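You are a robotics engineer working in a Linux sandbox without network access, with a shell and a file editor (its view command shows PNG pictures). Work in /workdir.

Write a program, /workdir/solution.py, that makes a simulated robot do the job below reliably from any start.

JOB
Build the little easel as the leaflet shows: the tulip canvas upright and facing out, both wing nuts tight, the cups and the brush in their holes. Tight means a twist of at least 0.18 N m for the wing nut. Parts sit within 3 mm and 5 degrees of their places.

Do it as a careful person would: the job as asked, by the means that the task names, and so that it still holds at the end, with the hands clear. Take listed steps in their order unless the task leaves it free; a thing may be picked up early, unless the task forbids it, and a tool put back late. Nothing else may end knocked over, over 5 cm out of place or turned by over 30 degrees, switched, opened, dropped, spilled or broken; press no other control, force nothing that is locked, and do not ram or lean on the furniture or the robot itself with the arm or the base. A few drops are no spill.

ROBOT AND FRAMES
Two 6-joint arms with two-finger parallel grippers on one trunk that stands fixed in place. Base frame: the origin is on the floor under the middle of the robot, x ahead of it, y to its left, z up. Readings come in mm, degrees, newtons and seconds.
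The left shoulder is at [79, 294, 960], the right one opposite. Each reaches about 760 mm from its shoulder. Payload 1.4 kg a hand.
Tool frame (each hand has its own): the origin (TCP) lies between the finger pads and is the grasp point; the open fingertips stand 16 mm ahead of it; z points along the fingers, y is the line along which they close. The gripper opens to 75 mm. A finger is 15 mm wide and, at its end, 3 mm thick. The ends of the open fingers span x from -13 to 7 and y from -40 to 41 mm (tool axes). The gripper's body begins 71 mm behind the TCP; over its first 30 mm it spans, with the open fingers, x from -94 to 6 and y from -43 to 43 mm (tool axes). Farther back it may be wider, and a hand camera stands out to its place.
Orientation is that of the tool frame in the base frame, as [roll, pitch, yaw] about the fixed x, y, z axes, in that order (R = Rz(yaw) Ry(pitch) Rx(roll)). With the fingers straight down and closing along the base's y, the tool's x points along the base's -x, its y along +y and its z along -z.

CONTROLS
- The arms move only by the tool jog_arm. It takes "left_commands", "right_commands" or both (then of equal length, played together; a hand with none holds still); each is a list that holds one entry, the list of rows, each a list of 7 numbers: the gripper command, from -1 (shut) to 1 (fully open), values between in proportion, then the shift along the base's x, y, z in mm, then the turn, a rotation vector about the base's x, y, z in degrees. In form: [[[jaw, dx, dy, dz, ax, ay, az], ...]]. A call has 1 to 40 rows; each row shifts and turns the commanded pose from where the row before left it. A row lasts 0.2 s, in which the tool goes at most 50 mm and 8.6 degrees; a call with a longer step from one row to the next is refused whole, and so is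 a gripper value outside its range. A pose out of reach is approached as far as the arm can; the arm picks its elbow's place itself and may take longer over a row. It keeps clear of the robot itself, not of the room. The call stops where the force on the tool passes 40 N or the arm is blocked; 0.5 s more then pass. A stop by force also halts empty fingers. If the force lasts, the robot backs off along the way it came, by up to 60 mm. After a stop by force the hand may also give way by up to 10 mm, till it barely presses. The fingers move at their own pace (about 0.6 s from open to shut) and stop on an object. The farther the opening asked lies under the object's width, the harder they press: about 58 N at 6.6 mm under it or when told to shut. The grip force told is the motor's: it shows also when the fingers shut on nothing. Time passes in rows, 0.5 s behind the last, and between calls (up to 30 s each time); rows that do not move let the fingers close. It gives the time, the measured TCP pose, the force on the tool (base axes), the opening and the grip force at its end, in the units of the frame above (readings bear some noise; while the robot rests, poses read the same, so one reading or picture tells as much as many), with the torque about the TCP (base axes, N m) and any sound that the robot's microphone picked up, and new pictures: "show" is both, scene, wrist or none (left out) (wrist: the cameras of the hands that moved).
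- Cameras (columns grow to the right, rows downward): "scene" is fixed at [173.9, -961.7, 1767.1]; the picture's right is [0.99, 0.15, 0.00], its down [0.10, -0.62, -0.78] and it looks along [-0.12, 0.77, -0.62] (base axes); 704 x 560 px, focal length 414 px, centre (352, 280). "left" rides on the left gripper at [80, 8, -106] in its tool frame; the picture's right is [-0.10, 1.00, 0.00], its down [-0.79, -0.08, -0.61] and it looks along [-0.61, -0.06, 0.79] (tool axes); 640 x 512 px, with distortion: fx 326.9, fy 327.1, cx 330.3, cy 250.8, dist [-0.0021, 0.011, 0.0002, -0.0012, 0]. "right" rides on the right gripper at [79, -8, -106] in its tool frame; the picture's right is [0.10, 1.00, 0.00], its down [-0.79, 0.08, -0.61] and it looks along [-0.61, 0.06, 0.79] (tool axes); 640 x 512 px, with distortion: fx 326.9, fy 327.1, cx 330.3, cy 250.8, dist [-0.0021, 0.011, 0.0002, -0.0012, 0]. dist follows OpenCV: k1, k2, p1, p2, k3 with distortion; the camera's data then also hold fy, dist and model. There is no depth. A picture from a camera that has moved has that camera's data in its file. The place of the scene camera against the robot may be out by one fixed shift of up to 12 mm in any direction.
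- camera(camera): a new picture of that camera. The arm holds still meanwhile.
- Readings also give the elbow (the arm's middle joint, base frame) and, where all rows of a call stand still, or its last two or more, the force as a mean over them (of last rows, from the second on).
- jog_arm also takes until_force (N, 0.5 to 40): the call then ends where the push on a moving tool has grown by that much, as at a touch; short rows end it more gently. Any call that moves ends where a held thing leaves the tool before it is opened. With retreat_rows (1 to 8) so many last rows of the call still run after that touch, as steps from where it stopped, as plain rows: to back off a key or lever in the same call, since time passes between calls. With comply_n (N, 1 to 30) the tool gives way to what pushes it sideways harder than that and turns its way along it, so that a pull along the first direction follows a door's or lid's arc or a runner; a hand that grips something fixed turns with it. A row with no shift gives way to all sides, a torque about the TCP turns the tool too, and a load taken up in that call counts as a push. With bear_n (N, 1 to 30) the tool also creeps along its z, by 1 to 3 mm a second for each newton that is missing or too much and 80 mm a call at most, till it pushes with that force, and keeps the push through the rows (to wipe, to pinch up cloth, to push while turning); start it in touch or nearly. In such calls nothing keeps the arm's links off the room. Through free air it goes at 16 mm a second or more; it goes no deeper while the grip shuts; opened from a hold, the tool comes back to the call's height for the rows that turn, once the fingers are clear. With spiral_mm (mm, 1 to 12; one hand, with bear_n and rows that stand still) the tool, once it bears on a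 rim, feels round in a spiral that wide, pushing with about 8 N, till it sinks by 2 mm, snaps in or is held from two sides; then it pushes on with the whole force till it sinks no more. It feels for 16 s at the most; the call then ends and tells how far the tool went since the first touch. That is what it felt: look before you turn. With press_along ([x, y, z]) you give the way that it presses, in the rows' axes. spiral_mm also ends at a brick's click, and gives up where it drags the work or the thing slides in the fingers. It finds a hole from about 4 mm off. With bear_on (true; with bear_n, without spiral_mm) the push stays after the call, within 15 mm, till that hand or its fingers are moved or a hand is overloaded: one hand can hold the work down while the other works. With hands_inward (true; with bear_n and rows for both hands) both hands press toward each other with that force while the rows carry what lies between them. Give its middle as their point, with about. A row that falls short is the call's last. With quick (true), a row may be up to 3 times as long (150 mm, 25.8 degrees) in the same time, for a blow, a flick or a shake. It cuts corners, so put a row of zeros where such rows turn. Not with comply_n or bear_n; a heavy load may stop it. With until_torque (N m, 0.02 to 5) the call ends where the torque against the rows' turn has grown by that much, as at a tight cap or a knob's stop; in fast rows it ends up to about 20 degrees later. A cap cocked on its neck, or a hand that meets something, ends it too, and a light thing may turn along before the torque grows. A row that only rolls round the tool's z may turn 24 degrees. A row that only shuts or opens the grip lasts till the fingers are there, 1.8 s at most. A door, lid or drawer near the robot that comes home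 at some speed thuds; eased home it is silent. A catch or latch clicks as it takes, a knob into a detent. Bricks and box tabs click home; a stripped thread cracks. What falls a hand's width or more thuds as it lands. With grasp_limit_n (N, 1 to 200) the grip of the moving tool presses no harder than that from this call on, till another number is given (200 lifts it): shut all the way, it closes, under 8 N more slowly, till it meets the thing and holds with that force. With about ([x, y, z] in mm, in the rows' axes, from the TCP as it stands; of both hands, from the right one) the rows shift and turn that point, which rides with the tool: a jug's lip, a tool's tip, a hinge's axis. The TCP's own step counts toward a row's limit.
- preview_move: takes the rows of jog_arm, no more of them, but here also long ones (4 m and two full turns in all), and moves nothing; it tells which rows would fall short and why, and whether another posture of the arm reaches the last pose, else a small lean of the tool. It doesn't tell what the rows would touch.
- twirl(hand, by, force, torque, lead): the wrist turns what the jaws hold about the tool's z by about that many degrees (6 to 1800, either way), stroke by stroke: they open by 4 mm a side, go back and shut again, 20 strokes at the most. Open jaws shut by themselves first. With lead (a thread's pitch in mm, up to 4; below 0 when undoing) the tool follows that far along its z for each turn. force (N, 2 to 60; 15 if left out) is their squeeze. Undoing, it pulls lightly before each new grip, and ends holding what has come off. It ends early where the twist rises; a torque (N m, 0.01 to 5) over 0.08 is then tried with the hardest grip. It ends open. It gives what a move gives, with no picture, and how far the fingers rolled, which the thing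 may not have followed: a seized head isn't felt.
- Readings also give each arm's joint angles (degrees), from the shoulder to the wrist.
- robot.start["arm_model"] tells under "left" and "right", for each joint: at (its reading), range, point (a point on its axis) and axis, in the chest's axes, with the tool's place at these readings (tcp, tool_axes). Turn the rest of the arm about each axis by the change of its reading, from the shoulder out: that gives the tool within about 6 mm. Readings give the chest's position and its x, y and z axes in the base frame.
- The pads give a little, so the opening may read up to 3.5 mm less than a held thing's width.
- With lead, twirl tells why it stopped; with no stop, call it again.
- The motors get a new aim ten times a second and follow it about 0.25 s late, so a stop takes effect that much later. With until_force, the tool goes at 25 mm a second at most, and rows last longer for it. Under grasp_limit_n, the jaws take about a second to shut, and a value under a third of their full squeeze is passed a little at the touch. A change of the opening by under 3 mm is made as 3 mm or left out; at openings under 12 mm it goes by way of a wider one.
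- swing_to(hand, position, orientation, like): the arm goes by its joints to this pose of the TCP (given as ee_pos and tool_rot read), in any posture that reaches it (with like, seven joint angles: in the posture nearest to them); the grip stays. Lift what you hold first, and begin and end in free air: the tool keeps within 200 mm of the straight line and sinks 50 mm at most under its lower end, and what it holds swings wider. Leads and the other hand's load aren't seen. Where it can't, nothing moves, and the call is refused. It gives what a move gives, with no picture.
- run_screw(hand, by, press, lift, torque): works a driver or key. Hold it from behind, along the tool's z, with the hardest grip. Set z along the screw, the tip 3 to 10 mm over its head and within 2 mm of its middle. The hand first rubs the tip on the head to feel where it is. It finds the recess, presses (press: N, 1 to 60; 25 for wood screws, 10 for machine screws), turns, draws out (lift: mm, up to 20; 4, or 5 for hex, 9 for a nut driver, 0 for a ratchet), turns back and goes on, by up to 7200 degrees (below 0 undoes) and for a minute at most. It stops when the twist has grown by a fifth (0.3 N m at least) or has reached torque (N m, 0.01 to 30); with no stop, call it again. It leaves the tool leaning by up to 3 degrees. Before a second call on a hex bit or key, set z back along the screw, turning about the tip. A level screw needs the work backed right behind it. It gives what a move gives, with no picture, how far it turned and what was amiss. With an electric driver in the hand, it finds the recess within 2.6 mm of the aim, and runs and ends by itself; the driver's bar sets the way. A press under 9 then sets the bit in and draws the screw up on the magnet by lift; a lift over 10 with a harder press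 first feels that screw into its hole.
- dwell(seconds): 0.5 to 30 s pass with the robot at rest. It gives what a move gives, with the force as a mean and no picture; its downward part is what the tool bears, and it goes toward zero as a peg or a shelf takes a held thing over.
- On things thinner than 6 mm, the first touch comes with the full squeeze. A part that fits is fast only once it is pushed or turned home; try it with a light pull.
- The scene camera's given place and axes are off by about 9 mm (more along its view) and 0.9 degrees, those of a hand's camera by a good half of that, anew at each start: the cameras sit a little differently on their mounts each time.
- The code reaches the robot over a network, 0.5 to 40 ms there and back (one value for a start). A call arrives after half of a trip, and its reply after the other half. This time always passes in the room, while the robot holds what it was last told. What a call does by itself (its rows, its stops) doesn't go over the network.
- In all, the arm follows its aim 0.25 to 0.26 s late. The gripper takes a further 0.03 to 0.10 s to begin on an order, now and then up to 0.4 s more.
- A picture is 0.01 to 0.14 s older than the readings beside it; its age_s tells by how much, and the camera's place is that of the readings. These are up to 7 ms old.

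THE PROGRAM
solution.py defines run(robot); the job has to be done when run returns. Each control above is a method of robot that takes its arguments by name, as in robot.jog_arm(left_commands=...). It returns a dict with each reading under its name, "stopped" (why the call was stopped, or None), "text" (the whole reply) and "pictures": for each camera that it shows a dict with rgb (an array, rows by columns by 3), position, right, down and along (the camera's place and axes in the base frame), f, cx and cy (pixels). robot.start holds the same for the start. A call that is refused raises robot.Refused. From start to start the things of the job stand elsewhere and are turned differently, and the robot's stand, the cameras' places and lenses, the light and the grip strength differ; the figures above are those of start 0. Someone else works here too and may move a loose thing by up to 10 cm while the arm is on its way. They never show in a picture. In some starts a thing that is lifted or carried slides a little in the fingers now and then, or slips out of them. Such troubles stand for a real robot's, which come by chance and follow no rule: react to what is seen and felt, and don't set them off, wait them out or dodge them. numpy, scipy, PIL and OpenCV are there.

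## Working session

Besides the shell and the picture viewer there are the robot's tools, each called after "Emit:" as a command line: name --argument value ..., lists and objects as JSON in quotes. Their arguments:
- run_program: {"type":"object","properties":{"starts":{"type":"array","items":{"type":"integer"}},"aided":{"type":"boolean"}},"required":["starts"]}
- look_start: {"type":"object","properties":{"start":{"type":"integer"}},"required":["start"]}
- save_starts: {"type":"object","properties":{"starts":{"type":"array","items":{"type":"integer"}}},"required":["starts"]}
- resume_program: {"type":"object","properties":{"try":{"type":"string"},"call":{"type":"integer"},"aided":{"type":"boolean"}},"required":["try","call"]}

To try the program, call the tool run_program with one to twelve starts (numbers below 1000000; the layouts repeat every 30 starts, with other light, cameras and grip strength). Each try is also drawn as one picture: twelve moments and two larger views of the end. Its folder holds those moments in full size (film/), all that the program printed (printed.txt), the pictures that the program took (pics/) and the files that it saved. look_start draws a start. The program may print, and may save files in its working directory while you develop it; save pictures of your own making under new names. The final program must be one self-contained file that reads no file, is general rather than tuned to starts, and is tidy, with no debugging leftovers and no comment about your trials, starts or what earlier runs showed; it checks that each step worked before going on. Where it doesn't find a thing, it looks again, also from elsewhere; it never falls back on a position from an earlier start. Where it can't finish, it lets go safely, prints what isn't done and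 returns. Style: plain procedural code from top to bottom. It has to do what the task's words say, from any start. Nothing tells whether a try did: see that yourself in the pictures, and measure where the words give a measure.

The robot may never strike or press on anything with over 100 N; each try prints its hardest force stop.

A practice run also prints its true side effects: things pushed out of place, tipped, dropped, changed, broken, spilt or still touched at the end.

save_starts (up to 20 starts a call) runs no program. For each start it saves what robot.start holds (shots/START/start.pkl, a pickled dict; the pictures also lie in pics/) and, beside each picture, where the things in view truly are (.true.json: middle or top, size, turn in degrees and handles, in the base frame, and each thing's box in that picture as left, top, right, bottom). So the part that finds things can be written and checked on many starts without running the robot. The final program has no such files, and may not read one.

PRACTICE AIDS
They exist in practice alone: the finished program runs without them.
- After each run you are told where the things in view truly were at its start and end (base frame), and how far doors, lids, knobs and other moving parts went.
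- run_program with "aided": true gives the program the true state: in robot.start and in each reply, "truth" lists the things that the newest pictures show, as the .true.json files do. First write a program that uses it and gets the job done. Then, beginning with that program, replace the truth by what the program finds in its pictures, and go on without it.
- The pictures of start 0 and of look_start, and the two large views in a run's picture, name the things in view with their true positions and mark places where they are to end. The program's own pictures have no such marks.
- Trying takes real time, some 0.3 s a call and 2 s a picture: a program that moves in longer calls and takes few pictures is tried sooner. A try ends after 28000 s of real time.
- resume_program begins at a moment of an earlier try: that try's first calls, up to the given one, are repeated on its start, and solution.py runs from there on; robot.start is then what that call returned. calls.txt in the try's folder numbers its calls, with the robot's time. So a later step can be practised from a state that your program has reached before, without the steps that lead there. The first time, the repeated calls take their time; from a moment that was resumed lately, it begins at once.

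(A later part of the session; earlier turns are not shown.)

```bash
cd /workdir && cat src/ctl.py src/plan.py
```

```text
# ---------------------------------------------------------------- moving

class Trouble(Exception):
    """A step did not work out; the text says how."""


def reading(hand):
    now = S['now']
    return frame(now[hand + '_ee_pos'], Rotation.from_euler('xyz', now[hand + '_tool_rot'], degrees=True).as_matrix())


def angles(hand):
    return joints(hand, reading(hand))[0]


def tool(hand):
    return true_pose(hand, angles(hand))


def opening(hand):
    return S['now'][hand + '_opening']


def send(hand, aims, width=None, **options):
    """Plays the aims (commanded poses) row by row. True if the call ran to its end."""
    if width is not None:
        S['jaw'][hand] = float(np.clip(width / 37.5 - 1, -1, 1))
    for first in range(0, len(aims), 40):
        part = np.concatenate([[S['aim'][hand]], aims[first:first + 40]])
        rows = [[S['jaw'][hand]] + row for row in gap(part[:-1], part[1:]).tolist()]
        S['now'] = S['robot'].jog_arm(**{hand + '_commands': [rows]}, **options)
        short = S['now']['stopped'] or 'out of reach' in S['now']['text']
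        log_call(hand, part, options)
        S['aim'][hand] = reading(hand) if short else part[-1]
        check_hold(hand)
        if short:
            return False
    return True


def check_hold(hand):
    """Notes a part that has slipped out of the fingers as lying somewhere below them."""
    held = S['held']
    if held and held['hand'] == hand and (opening(hand) < held['width'] - 4 or 'left the tool' in str(S['now']['stopped'])):
        pose = tool(hand) @ held['pose']
        under = shift(*pose[:2, 3], TABLE) @ rz(yaw_of(pose @ inv(KINDS[held['kind']]['rest']))) @ KINDS[held['kind']]['rest']
        S['things'][held['name']] = new_thing(held['kind'], held['source'] if norm((pose - held['source'])[:2, 3]) < 15 else under)
        S['held'], S['goal'][hand] = None, tool(hand)
        S['doubts'].add(held['name'])
        raise Trouble('the ' + held['name'] + ' slipped out of the fingers')


def new_thing(kind, pose):
    return {'kind': kind, 'model': KINDS[kind]['model'], 'pose': pose}


def in_rows(hand, path, pace):
    """Cuts a path of joint angles into commanded poses, at most pace mm and degrees apart."""
    aims = [S['aim'][hand]]
    for a, b in zip([joints(hand, aims[0])[0]] + list(path[:-1]), path):
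        count = int(np.abs(b - a).max() / 9) + 1
        while True:
            poses = np.concatenate([aims[-1:], forward(hand, np.linspace(a, b, count + 1)[1:])])
            steps = gap(poses[:-1], poses[1:])
            excess = max(norm(steps[:, :3]).max() / pace[0], norm(steps[:, 3:]).max() / pace[1])
            if excess <= 1:
                break
            count = int(count * excess) + 1
        aims += list(poses[1:])
    return np.array(aims[1:])


def set_grip(hand, width, rows=3, **options):
    send(hand, np.array([S['aim'][hand]] * rows), width, **options)


def commanded(hand):
    return joints(hand, S['aim'][hand])[0]


def leverage(hand, q, point):
    """For each joint, the shift (m) of a point of the tool and its turn, per radian."""
    links = chain(hand, q)
    axes = joint_axes(hand, links)
    at = (links[6][..., :3, :3] * np.asarray(point, float)[..., None, :]).sum(-1) + links[6][..., :3, 3]
    arms = at[..., None, :] - np.stack([link[..., :3, 3] for link in links[:6]], -2)
    return np.concatenate([np.cross(axes, arms) / 1000, axes], -1)


def stiffness(hand, T, point, way):
    """The force (N) for each mm that a point of the tool, held in line, is commanded beyond a stop."""
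    J = leverage(hand, solve_arm(hand, T)[0], point)[:, :3]
    return way @ np.linalg.solve(1000 * J.T @ (np.radians(1 / STIFFNESS)[:, None] * J), way)


def beyond(hand, q, push=(0, 0, 0), point=(0, 0, 0)):
    """The command with which the soft joints reach q, bear the load, and push (N) with a point of the tool."""
    loads, held = [(point, push)], S['held']
    if held and held['hand'] == hand:
        loads.append((apply(held['pose'], KINDS[held['kind']]['middle']), UP * held['weight']))
    torque = sum((leverage(hand, q, at)[..., :3] * np.asarray(force, float)[..., None, :]).sum(-1) for at, force in loads)
    return np.clip(q + S['lag'][hand] + torque / STIFFNESS, Q_LOW + 0.5, Q_HIGH - 0.5)


def drive(hand, poses, push=(0, 0, 0), point=(0, 0, 0), pace=(30, 6), **options):
    """Takes the tool through true poses."""
    S['goal'][hand] = poses[-1]
    return send(hand, in_rows(hand, beyond(hand, solve_arm(hand, np.asarray(poses))[0], push, point), pace), **options)


def glide(hand, T, step=12.0, **options):
    """Goes straight to T, in rows of step mm at most."""
    way = gap(S['goal'][hand], T)
    count = int(max(norm(way[:3]) / step, norm(way[3:]) / 5)) + 1
    return drive(hand, between(S['goal'][hand], T, count), **options)


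def off_by(hand, T, point):
    return apply(tool(hand), point) - apply(T, point)


def settle(hand, T, point=(0, 0, 0), within=1.0, way=UP, tries=4, **options):
    """Goes to T through free air and corrects till the point is within so many mm, twice that along the way."""
    offs = []
    for attempt in range(tries):
        glide(hand, T, **options)
        off = off_by(hand, T, point)
        offs.append(off)
        if norm(off - way * (off @ way) / 2) < within:
            break
        S['lag'][hand] += 0.5 * np.clip(solve_arm(hand, T)[0] - angles(hand), -2, 2)
    log('  settle', *offs)


# ---------------------------------------------------------------- calibration

def look(hand):
    """A picture of the hand's camera, with the camera's pose and the hand itself masked out."""
    reply = S['robot'].camera(camera=hand)
    view = make_view(reply['pictures'][hand])
    view.update(hand=hand, q=angles(hand), opening=opening(hand))
    view['pose'] = camera_pose(hand, view['q'])
    view['blocked'] = cover(view, gripper(round(view['opening'])), inv(S['mount'][hand]), 3)
    log_view(view, reply)
    return view


def misses(sights, marks):
    out = np.zeros((len(sights), 6))
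    for hand in SIDE:
        own = [i for i, sight in enumerate(sights) if sight['hand'] == hand]
        if own:
            q, C, mark = (np.array([sights[i][key] for i in own]) for key in ('q', 'C', 'mark'))
            out[own] = untwist(inv(marks[mark]) @ camera_pose(hand, q) @ C)
    return out


def note_sight(view, result, mark):
    """Keeps a measured pose of something that stands still, for the arm's calibration."""
    slop = adjoint(inv(S['mount'][view['hand']] @ result['C'])) * [0.5, 0.5, 0.5, 0.12, 0.12, 0.12]
    spread = np.linalg.inv(result['info'] + np.eye(6) * 1e-3) + slop @ slop.T
    S['sights'].append({'hand': view['hand'], 'q': view['q'], 'C': result['C'], 'mark': mark,
                        'weight': np.linalg.inv(np.linalg.cholesky(spread))})


def calibrate():
    """Adjusts both arms' errors and the places of the things seen till all sights agree."""
    sights, size = S['sights'], len(ARM_USUAL)
    weights = np.array([sight['weight'] for sight in sights])
    own = np.array([sight['mark'] for sight in sights])
    for scale in (30, 8, 4, 3):
        marks = np.array(S['marks'])
        miss = misses(sights, marks)
        J = np.zeros((len(sights), 6, 2 * size + 3 * len(marks)))
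        for k in range(size):
            for hand in SIDE:
                S['errors'][hand][k] += 0.01
            change = (misses(sights, marks) - miss) / 0.01
            for i, hand in enumerate(SIDE):
                S['errors'][hand][k] -= 0.01
                J[:, :, i * size + k] = change * np.array([sight['hand'] == hand for sight in sights])[:, None]
        for k, step in enumerate(np.eye(3) * 0.01):
            J[np.arange(len(sights)), :, 2 * size + 3 * own + k] = (misses(sights, nudged(marks, step)) - miss) / 0.01
        miss = (weights @ miss[..., None])[..., 0]
        trust = 1 / np.sqrt(1 + (norm(miss) / scale) ** 2)
        J = ((weights @ J) * trust[:, None, None]).reshape(6 * len(sights), -1)
        hold = 1 / np.concatenate([ARM_SPREAD, ARM_SPREAD, np.full(3 * len(marks), 100.0)]) ** 2
        away = np.concatenate([S['errors'][hand] - ARM_USUAL for hand in SIDE] + [np.zeros(3 * len(marks))])
        step = -np.linalg.solve(J.T @ J + np.diag(hold), J.T @ (miss * trust[:, None]).ravel() + hold * away)
        for i, hand in enumerate(SIDE):
            S['errors'][hand] += step[i * size:(i + 1) * size]
        S['marks'] = list(nudged(marks, step[2 * size:].reshape(-1, 3)))
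    log('calibrate', len(sights), np.sort(norm(miss))[[len(miss) // 2, -1]], *[S['errors'][hand].round(1) for hand in SIDE])


def nudged(T, step):
    """The pose slid over the table and turned about its own origin by step (x, y, yaw)."""
    step = np.asarray(step, float)
    return frame(T[..., :3, 3] + step * [1, 1, 0], (rz(step[..., 2]) @ T)[..., :3, :3])


def begin(robot):
    S.clear()
    S.update(robot=robot, now=robot.start, sights=[], marks=[], jaw={hand: 1.0 for hand in SIDE},
             errors={hand: ARM_USUAL.copy() for hand in SIDE}, mount={hand: mount(hand) for hand in SIDE})
    S.update(aim={hand: reading(hand) for hand in SIDE}, goal={hand: tool(hand) for hand in SIDE},
             lag={hand: np.zeros(6) for hand in SIDE}, things={}, placed={}, held=None, pressing=None, blank={},
             doubts=set(), failed=[], table=np.array([[100, -820], [860, 840]]))


def find_camera(hand):
    views = []
    for width in (30, 50, 75):
        set_grip(hand, width, 4)
        views.append(look(hand))
        views[-1]['blocked'][:] = 0
    S['mount'][hand], support = find_mount(hand, views)
    S['blank'][hand] = {key: views[-1][key] for key in ('hand', 'fx', 'fy', 'cx', 'cy', 'dist')}
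    S['blank'][hand]['blocked'] = cover(views[-1], gripper(75), inv(S['mount'][hand]), 3)
    log('mount', hand, untwist(inv(mount(hand)) @ S['mount'][hand]), support)


# ---------------------------------------------------------------- keeping clear

def bounds(model):
    """The model's bodies as boxes (low and high corner) in its own frame."""
    return np.array([(body['corners'].min(0), body['corners'].max(0)) for body in model['solids']])


@functools.lru_cache(200)
def hand_balls(width):
    """The hand with its camera as balls (x, y, z, radius) in the tool frame."""
    rows = [(14.5, 1.5, -3.5, 2), (8, 2, -10, 3), (0, 2.8, -17, 3), (-10, 3.8, -25, 4), (-22, 6, -33, 3), (-35, 9, -41, 3),
            (-48, 11.5, -53, 3), (-66, 13, -80, 4)]
    balls = [(x, s * (width / 2 + r), z, r) for z, r, back, count in rows for x in np.linspace(back, 5.6 - r, count) for s in (-1, 1)]
    balls += [(x, y, -82, 21) for x in (-76, -44, -12) for y in (-27, 0, 27)]
    balls += [(-48, 0, -125, 40), (-46, 0, -160, 42), (0, 0, -122, 13), (25, 0, -122, 13), (50, 0, -122, 13)]
    return np.array(balls)


def fill(model, size=17.0):
    """Balls that cover a model."""
    balls = []
    for low, high in bounds(model):
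        counts = np.ceil((high - low) / size).astype(int)
        cell = (high - low) / counts
        balls += [(*(low + cell * (np.array(i) + 0.5)), norm(cell) / 2) for i in np.ndindex(*counts)]
    return np.array(balls)


def arm_balls(hand, q, width, load=None):
    """The centres (stack, ball, xyz) and radii of the balls that make up the arm, its hand and its load."""
    links = frame(S['errors'][hand][12:15]) @ np.array(chain(hand, true_joints(hand, q)))
    own = np.vstack([hand_balls(round(width)), [*apply(S['mount'][hand], (0, 0, -11)), 14]] + ([] if load is None else [load]))
    centres = [apply(links[6], own[:, :3]), apply(links[4], [(0, 0, 0), (52, 0, 0), (0, 0, 74)]),
               apply(links[2], [(0, 0, 0), (65, 0, 55), (125, 0, 60), (185, 0, 60)])]
    return np.concatenate(centres, -2), np.concatenate([own[:, 3], [42, 36, 45, 48, 42, 40, 40]])


def boxes_of(model, pose):
    return [(inv(pose), low, high) for low, high in bounds(model)]


def without(*names):
    return {name: thing for name, thing in S['things'].items() if name not in names}


def scenery(things):
    """Boxes for the robot's stand and for these things."""
    boxes = [(np.eye(4), np.array(low, float), np.array(high, float)) for low, high in ROBOT]
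    return boxes + [box for thing in things.values() for box in boxes_of(thing['model'], thing['pose'])]


def arm_boxes(hand, q, width=75, load=None):
    centres, radii = arm_balls(hand, q, width, load)
    return [(np.eye(4), c - r, c + r) for c, r in zip(centres, radii) if r > 10]


def obstacles(hand):
    """All that an arm has to keep off just now, but the table top."""
    other = OTHER[hand]
    return scenery(S['things']) + arm_boxes(other, angles(other), opening(other))


def room(centres, radii, boxes, cap=40.0):
    """The least distance (at most cap) from each stack's balls to the boxes."""
    least = np.full(len(centres), cap)
    lows, highs = (centres - radii[:, None]).min(1) - cap, (centres + radii[:, None]).max(1) + cap
    for T, low, high in boxes:
        middle, half = apply(inv(T), (low + high) / 2), np.abs(T[:3, :3].T) @ (high - low) / 2
        near = np.nonzero(((middle + half > lows) & (middle - half < highs)).all(1))[0]
        if len(near):
            out = np.abs(apply(T, centres[near]) - (low + high) / 2) - (high - low) / 2
            distance = norm(np.maximum(out, 0)) + np.minimum(out.max(-1), 0) - radii
            least[near] = np.minimum(least[near], distance.min(1))
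    return least


def clearance(hand, q, width, boxes, load=None, floor=TABLE):
    centres, radii = arm_balls(hand, q, width, load)
    height = centres[..., 2] - radii - floor
    return np.minimum(room(centres, radii, boxes), (height + np.where(radii < 4, 8, 0)).min(1))


def route(hand, start, goal, width, boxes, load=None):
    """Joint angles to pass on a free way from start to goal, or None. The room asked for grows away from both ends."""
    ends = np.array([start, goal])
    tight = np.minimum(clearance(hand, ends, width, boxes, load, TABLE + 35) - 1.5, 3)
    places = true_pose(hand, ends)
    chance = np.random.default_rng(0)

    def free(path, most):
        q = np.vstack([np.linspace(a, b, int((np.abs(b - a) * LEVERS).sum() / 14) + 2) for a, b in zip([start] + path, path)])
        gone = norm(true_pose(hand, q)[:, None, :3, 3] - places[:, :3, 3])
        needed = np.minimum(most, (tight + np.where(tight < 0, 0.15, most / 150) * gone).min(1))
        return all((clearance(hand, q[some], width, boxes, load, TABLE + 35) >= needed[some]).all()
                   for some in (slice(None, None, 7), slice(None)))

    def beside(T, offset):
        return np.clip(solve_arm(hand, frame(offset) @ T)[0], Q_LOW + 4, Q_HIGH - 4)

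    def ways():
        yield [goal]
        for level in np.arange(places[:, 2, 3].min() + 40, 1180, 40):
            yield [beside(T, UP * (level - T[2, 3])) for T in places if level > T[2, 3]] + [goal]
        for attempt in range(300):
            first, last = (beside(T, chance.uniform([-80, -60, 0], [30, 60, 150]) * chance.uniform(0.2, 1)) for T in places)
            middle = (first + last) / 2 + chance.normal(0, 1, 6) * [15, 15, 15, 20, 15, 20] - [0, 20, 0, 0, 0, 0]
            yield [first, np.clip(middle, Q_LOW + 4, Q_HIGH - 4), last, goal]

    return next((path for most in (22, 12, 6) for path in ways() if free(path, most)), None)


LEVERS = np.array([7, 7, 6, 4, 3, 2])
ROBOT = [((-150, -446, 788), (172, 446, 868)), ((-60, -60, 860), (60, 60, 1800)),
         ((5, 245, 860), (115, 355, 1010)), ((5, -355, 860), (115, -245, 1010))]
```

```bash
cd /workdir && sed -n 1,400p src/work.py
```

```text
# ---------------------------------------------------------------- going places

def load_of(hand):
    held = S['held']
    if held is None or held['hand'] != hand:
        return None
    balls = fill(held['model'])
    return np.column_stack([apply(held['pose'], balls[:, :3]), balls[:, 3]])


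def travel(hand, T, width=None):
    """Takes the tool to T on a way that is free of all that is known."""
    goal = solve_arm(hand, T)[0]
    load = load_of(hand)
    path = route(hand, angles(hand), goal, max(opening(hand), width or 0), obstacles(hand), load)
    if path is None:
        raise Trouble('no free way for the ' + hand + ' arm')
    S['goal'][hand], S['lag'][hand] = T, np.zeros(6)
    aims = in_rows(hand, beyond(hand, np.array(path)), (42, 7.5) if load is None else (30, 6))
    if len(aims) > 1:
        aims = np.concatenate([aims[:-1], between(aims[-2], aims[-1], 6)[[2, 4, 5]]])
    if not send(hand, aims, width):
        S['goal'][hand] = tool(hand)
        raise Trouble('the ' + hand + ' arm was stopped on its way')
    if norm(gap(tool(hand), T)[:3]) > 6 and load is None:
        log('resync', hand, gap(T, tool(hand)))
        S['aim'][hand], S['goal'][hand] = reading(hand), tool(hand)


def posture(hand, x, y, z, yaw, pitch):
    """A tool pose given for the left hand, mirrored for the right one."""
    return shift(x, SIDE[hand] * y, z) @ rz(SIDE[hand] * yaw) @ ry(-pitch) @ frame(R=DOWN)


def park(hand):
    T = posture(hand, 250, 480, 1000, 30, 10)
    if norm(gap(tool(hand), T)[:3]) > 30:
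        travel(hand, T, 75)


def effort(hand, poses, width, boxes, least=2.0):
    """How awkward it is to pass through poses (stations, candidates, 4, 4); infinite where it can't be done."""
    q, slack = solve_arm(hand, poses)
    slack = slack.min(0)
    cost = np.full(len(slack), np.inf)
    for some in np.array_split(np.nonzero(slack > 3)[0], len(slack) // 3000 + 1):
        if len(some):
            free = clearance(hand, q[:, some].reshape(-1, 6), width, boxes).reshape(len(q), -1).min(0)
            cost[some] = np.where(free > least, 8 / (slack[some] - 1) + 5 / np.maximum(free, 1), np.inf)
    return cost


# ---------------------------------------------------------------- looking closely

def firmness(pose, shifts, turns):
    """A prior in a model's own frame, from spreads along and about the axes that its pose is given in."""
    R = np.kron(np.eye(2), pose[:3, :3])
    return R.T @ np.diag(1 / np.square([*shifts, *turns])) @ R


def in_front(view, name):
    """The other things, as they might hide this one in the view."""
    others = [(thing['model'], inv(view['pose']) @ thing['pose']) for key, thing in S['things'].items() if key != name]
    held, other = S['held'], OTHER[view['hand']]
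    if held:
        others.append((held['model'], inv(view['pose']) @ tool(held['hand']) @ held['pose']))
    return others + [(bulky(round(opening(other)), other), inv(view['pose']) @ tool(other))]


def sight(view, name, reach=0, slack=4.0):
    """Fits a thing that rests on the table to the view, near where it was last seen."""
    thing, others = S['things'][name], in_front(view, name)
    prior = inv(view['pose']) @ thing['pose']
    start = best_shift(view, thing['model'], prior, reach, others) if reach else prior
    hold = firmness(thing['pose'], (slack, slack, 1.0), (0.3, 0.3, slack))
    result = fit(view, thing['model'], start, hold, others, (6, 4, 2.5, 1.5, 1, 0.8) if reach else (2.5, 1.5, 1, 0.8), prior)
    result['pose'] = view['pose'] @ result['C']
    log_fit(view, name, thing['model'], result, others, gap(thing['pose'], result['pose']))
    return result


def lookouts(hand, point, distance, boxes, count=500):
    """Tool poses, in free air and within reach, from which the hand's camera sees the point."""
    chance = np.random.default_rng(len(S['sights']))
    heading = np.degrees(np.arctan2(point[1] - 300 * SIDE[hand], point[0] - 60))
    turn = rz(heading + chance.uniform(-110, 110, count)) @ ry(chance.uniform(-60, 20, count)) @ rx(chance.uniform(-30, 30, count))
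    poses = frame(point) @ turn @ frame(R=DOWN) @ shift(0.37 * distance - 80, 0, 106 - 0.93 * distance)
    return poses[np.isfinite(effort(hand, poses[None], 75, boxes, 25)) & (poses[:, 2, 3] > TABLE + 80)]


def study_base(hand, count):
    """Looks at the base from postures unlike those before, which teaches the arm's errors."""
    for _ in range(count):
        poses = lookouts(hand, S['things']['base']['pose'][:3, 3], 250, obstacles(hand))
        if len(poses) == 0:
            return
        before = np.array([np.zeros(6)] + [s['q'] for s in S['sights'] if s['hand'] == hand])
        travel(hand, poses[norm(solve_arm(hand, poses)[0][:, None] - before).min(1).argmax()], 75)
        view = look(hand)
        result = fit(view, BASE, best_shift(view, BASE, inv(view['pose']) @ S['marks'][-1], 25), [15, 15, 15, 4, 4, 4],
                     in_front(view, 'base'), (6, 4, 2.5, 1.5, 1, 0.8))
        log_fit(view, 'study', BASE, result, (), gap(S['marks'][-1], view['pose'] @ result['C']))
        if result['support'] > 0.75 and result['count'] > 100:
            note_sight(view, result, len(S['marks']) - 1)
            calibrate()
            S['things']['base']['pose'] = S['marks'][-1]


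# ---------------------------------------------------------------- choosing a grip

def grip_poses(kind):
    return np.array([grip['pose'] for grip in KINDS[kind]['grips']])


def wide(kind, askew=0.0):
    """The opening with which the fingers come down on a part, when turned askew to it by so many degrees."""
    a = np.radians(abs(askew))
    return (KINDS[kind]['grips'][0]['width'] + 24 * np.sin(a)) / np.cos(a) + 16 - 8 * (a > 0)


def both_hands(function, *arguments):
    return [np.array(part) for part in zip(*[function(hand, *arguments) for hand in SIDE])]


def pick_costs(hand, kind, poses, boxes, askew=0.0):
    """For each pose of a part and each grip: the least cost of taking it so, and the tool's pose for that."""
    G, same = grip_poses(kind), KINDS[kind]['same']
    T = poses[:, None, None] @ same[:, None] @ G
    pads = apply(T, PAD[:3, 3])
    T = frame(pads) @ rz(askew) @ frame(-pads) @ T
    lifts = shift(z=np.array([0, 20, HOVER]))
    cost = np.full(T.shape[:3], np.inf)
    some = (T[..., 2, 2] < -0.4) & (np.abs(T[..., 2, 1]) < 0.2) & (wide(kind, askew) <= 75)
    cost[some] = effort(hand, lifts[:, None] @ T[some], wide(kind, askew), boxes)
    for failed in S['failed']:
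        cost += 3 * (failed['hand'] == hand) * np.exp(-norm((T - failed['T']) * [3, 3, 3, 0.02]).sum(-1))
    best = cost.argmin(1)
    index = np.arange(len(poses))[:, None], best, np.arange(len(G))
    return cost[index], T[index]


def place_costs(hand, step, things):
    """For each grip: the least cost of putting the part in its place with it, and the part's goal in the base for that."""
    kind = step['kind']
    G, width = grip_poses(kind), KINDS[kind]['grips'][0]['width']
    goals = step['goal'] @ (spins(rz, 15) if kind == 'nut' else KINDS[kind]['same'])
    stations = [frame(step['out'] * height) for height in np.linspace(4 * (kind == 'washer'), step['lead'], 4)]
    stations += [frame(step['hover'])]
    if kind == 'nut':
        stations += [step['goal'] @ shift(z=z) @ rz(turn) @ inv(step['goal']) for z in (1, 10) for turn in (6, -45, -96)]
    T = (things['base']['pose'] @ np.array(stations))[:, None, None] @ goals[:, None] @ G
    cost = effort(hand, T.reshape(len(stations), -1, 4, 4), min(width + 8, 75), scenery(things), 1.2).reshape(T.shape[1:3])
    return cost.min(0) + own_costs(kind), goals[cost.argmin(0)]


@functools.lru_cache(20)
def own_costs(kind):
    """The grips' own costs; infinite for those in which the hand would meet the part itself."""
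    balls = np.vstack([hand_balls(round(wide(kind))), [87, 0, -115, 24]])
    free = room(apply(grip_poses(kind), balls[:, :3]), balls[:, 3], boxes_of(KINDS[kind]['model'], np.eye(4)))
    return np.array([grip['cost'] for grip in KINDS[kind]['grips']]) + np.where(free > 2, 0, np.inf)


@functools.lru_cache(20)
def built(count):
    """The easel after so many steps."""
    return joined((BASE, np.eye(4)), *[(KINDS[step['kind']]['model'], step['goal']) for step in STEPS[:count]])


def scene_at(site, step):
    """The easel at the site as it will be before the step, with all that will still be in its holder then."""
    count = [other is step for other in STEPS].index(True)
    gone = [other['kind'] for other in STEPS[:count + 1]]
    things = {name: thing for name, thing in S['things'].items() if thing['kind'] in HOLDERS + STORED and thing['kind'] not in gone}
    return dict(things, base={'model': built(count), 'pose': site})


def last_step(kind):
    return [step for step in STEPS if step['kind'] == kind][-1]


def free_spots(kind, boxes, count=160):
    """Poses in which such a part could rest on the table with room about it."""
    model = KINDS[kind]['model']
    balls, chance = fill(model, 30), np.random.default_rng(len(S['placed']) + len(S['failed']))
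    x, y, yaw = chance.uniform([240, -560, 0], [520, 560, 360], (4000, 3)).T
    poses = shift(x, y, TABLE) @ rz(yaw) @ centred(model, KINDS[kind]['rest'])
    centres = apply(poses, balls[:, :3])
    free = room(centres, balls[:, 3], boxes, 35) * on_table(centres, 35).all(1)
    order = np.argsort(-free, kind='stable')[:count]
    return poses[order[free[order] > 5]]


def next_move(name, step, things, keep_off=()):
    """The cheapest next move of the part among these things: into the easel, or to a spot from which it gets there.

    Without a step the part is only put by for later, clear of the boxes keep_off.
    """
    kind, pose, boxes = S['things'][name]['kind'], S['things'][name]['pose'][None], scenery(things)

    def move(cost, T, askew=0.0, **target):
        side, grip = np.unravel_index(cost.argmin(), cost.shape)
        return dict(name=name, cost=cost.min(), hand=list(SIDE)[side], grip=KINDS[kind]['grips'][grip], T=T[side, 0, grip], askew=askew,
                    **{key: value[side, grip] for key, value in target.items()})

    take, T = both_hands(pick_costs, kind, pose, boxes)
    finish, goals = both_hands(place_costs, step or last_step(kind), things if step else scene_at(S['site'], last_step(kind)))
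    moves = [move(take[:, 0] + finish + (0 if step else np.inf), T, goal=goals)]
    if moves[0]['cost'] < 5 or np.isinf(finish).all():
        return moves[0]
    later = boxes + boxes_of(built(len(STEPS)), S['site'])
    spots = free_spots(kind, later + list(keep_off) + [(inv(S['site']), *ELBOW_ROOM)])
    if len(spots) == 0:
        return moves[0]
    at_spot, tools = both_hands(pick_costs, kind, spots, later)
    for _ in range(3):
        onward = at_spot + own_costs(kind) + (at_spot + finish[:, None]).min((0, 2))[:, None] + (8 if kind in STORED else 3)
        finish = np.minimum(finish, onward.min(1))
    spot = np.take_along_axis(tools, onward.argmin(1)[:, None, :, None, None], 1)[:, 0] @ inv(grip_poses(kind))
    moves.append(move(take[:, 0] + onward.min(1), T, spot=spot))
    for askew in (8, -8, 16, -16, 25, -25, 35, -35, 45, -45):
        if min(m['cost'] for m in moves) > 9 + abs(askew) / 8 and kind not in STORED:
            take, T = both_hands(pick_costs, kind, pose, boxes, askew)
            moves.append(move(take[:, 0] + onward.min(1) + 2 + abs(askew) / 8, T, askew, spot=spot))
    return min(moves, key=lambda m: m['cost'])


def plan_move(name, step, keep_off=(), waiting=()):
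    """The part's next move or, if another part is in its way, that one's."""
    move, things = next_move(name, step, without(name), keep_off), S['things']
    if move['cost'] < 20 or len(waiting) > 1:
        return move
    near = [things[name]['pose'][:3, 3]] + [apply(S['site'], (0, -110, 0))] * bool(step)
    others = [other for other in without(name, *waiting) if things[other]['kind'] not in ('base', 'washer', 'brush') + HOLDERS]
    for other in sorted(others, key=lambda other: norm(apply(things[other]['pose'], things[other]['model']['points'])[:, None] - near).min())[:4]:
        easier = next_move(name, step, without(name, other), keep_off)
        if easier['cost'] + 12 < move['cost']:
            hand = easier['hand']
            first = plan_move(other, None, list(keep_off) + arm_boxes(hand, solve_arm(hand, easier['T'])[0]), (*waiting, name))
            if first['cost'] + easier['cost'] < move['cost']:
                return dict(first, cost=first['cost'] + easier['cost'])
    return move


HOLDERS = ('rack', 'stand', 'leaflet')
STORED = ('canvas', 'washer', 'brush')
ELBOW_ROOM = np.array([-130, -230, 12]), np.array([130, 0, 200])
HOVER = 45.0


# ---------------------------------------------------------------- taking and putting

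def retreat(hand, distance=HOVER):
    """Draws the open hand straight back to where it has most room."""
    T, boxes = tool(hand), obstacles(hand)
    ways = unit([UP, UP - T[:3, 2], -T[:3, 2], -T[:3, 2] * [1, 1, 0.2]])
    q, slack = solve_arm(hand, frame(ways * np.linspace(0.15, 1, 6)[:, None, None] * distance) @ T)
    free = clearance(hand, q.reshape(-1, 6), opening(hand), boxes).reshape(6, -1)
    score = np.minimum(free.min(0), 3) * 10 + free[-1] + 10 * np.minimum(slack.min(0), 0)
    S['goal'][hand] = T
    glide(hand, frame(ways[score.argmax()] * distance) @ T, 8)


def grasp(move):
    """Takes hold of a part as planned, after a close look at it."""
    hand, name, T, grip, askew = (move[key] for key in ('hand', 'name', 'T', 'grip', 'askew'))
    thing = S['things'][name]
    kind = KINDS[thing['kind']]
    park(OTHER[hand])
    travel(hand, shift(z=HOVER) @ T, 75)
    result = sight(look(hand), name, 14)
    if result['support'] < 0.6:
        S['doubts'].add(name)
        raise Trouble('the ' + name + ' is not where it was')
    slid = gap(thing['pose'], result['pose'])
    T = nudged(thing['pose'], [*slid[:2], slid[5]]) @ inv(thing['pose']) @ T
    T = shift(z=slid[2]) @ T
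    thing['pose'] = nudged(thing['pose'], [*slid[:2], slid[5]])
    S['failed'].append(move)
    glide(hand, shift(z=22) @ T, width=wide(thing['kind'], askew))
    settle(hand, shift(z=6) @ T, PAD[:3, 3], 1.2, tries=3)
    settle(hand, T, PAD[:3, 3], 0.8, tries=2)
    set_grip(hand, 0, 2, grasp_limit_n=kind.get('force', 200))
    log('gripped', name, opening(hand), S['now'][hand + '_gripper_force'], off_by(hand, T, PAD[:3, 3]))
    if not grip['width'] - 4.5 < opening(hand) < (wide(thing['kind'], askew) - 4 if askew else grip['width'] + 2):
        set_grip(hand, wide(thing['kind'], askew))
        S['doubts'].add(name)
        raise Trouble('the fingers missed the ' + name)
    S['failed'].pop()
    pose = inv(grip['pose'])
    slid = gap(pose @ frame(kind['middle']), inv(tool(hand)) @ T @ pose @ frame(kind['middle'])) * [1, 0, 1, 0, 1, 0]
    pose = frame(apply(pose, kind['middle']) + slid[:3], rot(slid[3:]) @ pose[:3, :3]) @ inv(frame(kind['middle']))
    S['held'] = dict(S['things'].pop(name), name=name, hand=hand, pose=pose, taken=pose, weight=kind['weight'],
                     width=min(opening(hand), grip['width']), source=thing['pose'])


def pick(move):
    grasp(move)
    glide(move['hand'], shift(z=HOVER) @ S['goal'][move['hand']], 8)


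def let_go(hand):
    held, S['held'] = S['held'], None
    drive(hand, [S['goal'][hand]] * 3, width=min(opening(hand) + 10, 75))
    return held


def put_down(hand, pose):
    """Sets the held part down on the table at pose."""
    T = pose @ inv(S['held']['pose'])
    travel(hand, shift(z=HOVER) @ T)
    settle(hand, shift(z=6) @ T, PAD[:3, 3], 1.5, tries=2)
    glide(hand, shift(z=-1) @ T, 3)
    held = let_go(hand)
    S['things'][held['name']] = new_thing(held['kind'], pose)
    retreat(hand)


def easel_parts(step):
    """The model, in the base's frame, of what the step's part fits into, and how well its place is known.

    The uprights have play, so only the edges near the mouth count for what goes onto them.
    """
    model, mouths = S['things']['base']['model'], apply(frame(step['out'] * step['lead']) @ step['goal'], np.array(step['tips'], float))
    height = mouths[0, 2]
    if height > 0:
        near = (norm(model['points'][:, None] - mouths).min(1) < 55) & (model['points'][:, 2] > 0.1)
        rods = [rod for rod in model['rods'] if norm(rod[0] - mouths).min() < 55]
        model = dict(model, rods=rods, **{key: model[key][near] for key in ('points', 'tangents', 'ids')})
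    play = 1.5 + height / 100
    return model, known_about(frame(mouths.mean(0)), (play, play, 1.0), (0.3, 0.3, 0.3 + play / 5))


def around(view):
    """What may hide the held part and what may hide its mate, placed in the view."""
    held, back = S['held'], inv(view['pose'])
    hand, W = back @ tool(held['hand']), back @ S['things']['base']['pose']
    others = [(thing['model'], back @ thing['pose']) for name, thing in S['things'].items()
              if name != 'base' and norm(thing['pose'][:2, 3] - S['things']['base']['pose'][:2, 3]) < 330]
    if view['hand'] != held['hand']:
        others.append((bulky(round(opening(held['hand'])), held['hand']), hand))
    return others + [(S['things']['base']['model'], W)], others + [(held['model'], hand @ held['pose'])]


def slop(C, point):
    """The spread, in a model's frame, that a fit has beyond its own reckoning: most along the line of sight."""
    line = (inv(C)[:3, 3] - point) * 0.008
    spread = np.diag(np.square([0.1] * 3 + [0.15] * 3))
    spread[:3, :3] += np.outer(line, line)
    return spread


def edge_info(view, model, C, others):
    points, tangents, _ = contour(view, model, C, others)
    if len(points) < 8:
        return np.zeros((6, 6))
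    J = slope(view, C, points, image_edges(view, C, points, tangents)[1])
    return J.T @ J / 4


def watch(step, goal, poses):
    """Takes the free hand to where its camera best sees the held part meet its place."""
    held, W = S['held'], S['things']['base']['pose']
    hand, mate, easel_known = OTHER[held['hand']], *easel_parts(step)
    tips = np.array(step['tips'], float)
    point = apply(W @ frame(step['out'] * step['lead']) @ goal, tips.mean(0))
    boxes = obstacles(hand)
    for T in poses:
        boxes += arm_boxes(held['hand'], solve_arm(held['hand'], T)[0], 75, load_of(held['hand']))
    options = np.concatenate([lookouts(hand, point, distance, boxes)[:25] for distance in (200, 250, 310)])
    part = tool(held['hand']) @ held['pose']
    own = unit((inv(part) @ camera_pose(held['hand'], angles(held['hand'])))[:3, 3] - tips.mean(0))
    known = np.diag(1 / np.square([2.0] * 6))
    known[:3, :3] += (np.eye(3) - np.outer(own, own)) / 0.6 ** 2
    across = np.eye(3) - np.outer(step['out'], step['out']) * 0.8
    doubts = []
    for T in options:
        view = dict(S['blank'][hand], pose=T @ S['mount'][hand])
        for_part, for_mate = around(view)
        C, E, X = inv(view['pose']) @ part, inv(view['pose']) @ W, adjoint(inv(part) @ W)
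        spread = X @ np.linalg.inv(edge_info(view, mate, E, for_mate) + easel_known) @ X.T + slop(C, tips.mean(0))
        info = edge_info(view, held['model'], C, for_part)
        spread = np.linalg.inv(known + np.linalg.solve(np.eye(6) + info @ spread, info))
        at_tips = [across @ goal[:3, :3] @ adjoint(frame(-tip))[:3] for tip in tips]
        doubts.append(np.sqrt(max(np.trace(A @ spread @ A.T) for A in at_tips)))
    for k in np.argsort(doubts)[:4]:
        try:
            travel(hand, options[k], 75)
            log('watch', len(options), np.sort(doubts)[[0, len(doubts) // 2]], options[k][:3, 3])
            return [hand]
        except Trouble:
            continue
    return []


def see_base(view, reach=5):
    """Fits the base to the view, near where it was last seen."""
    base = S['things']['base']
```

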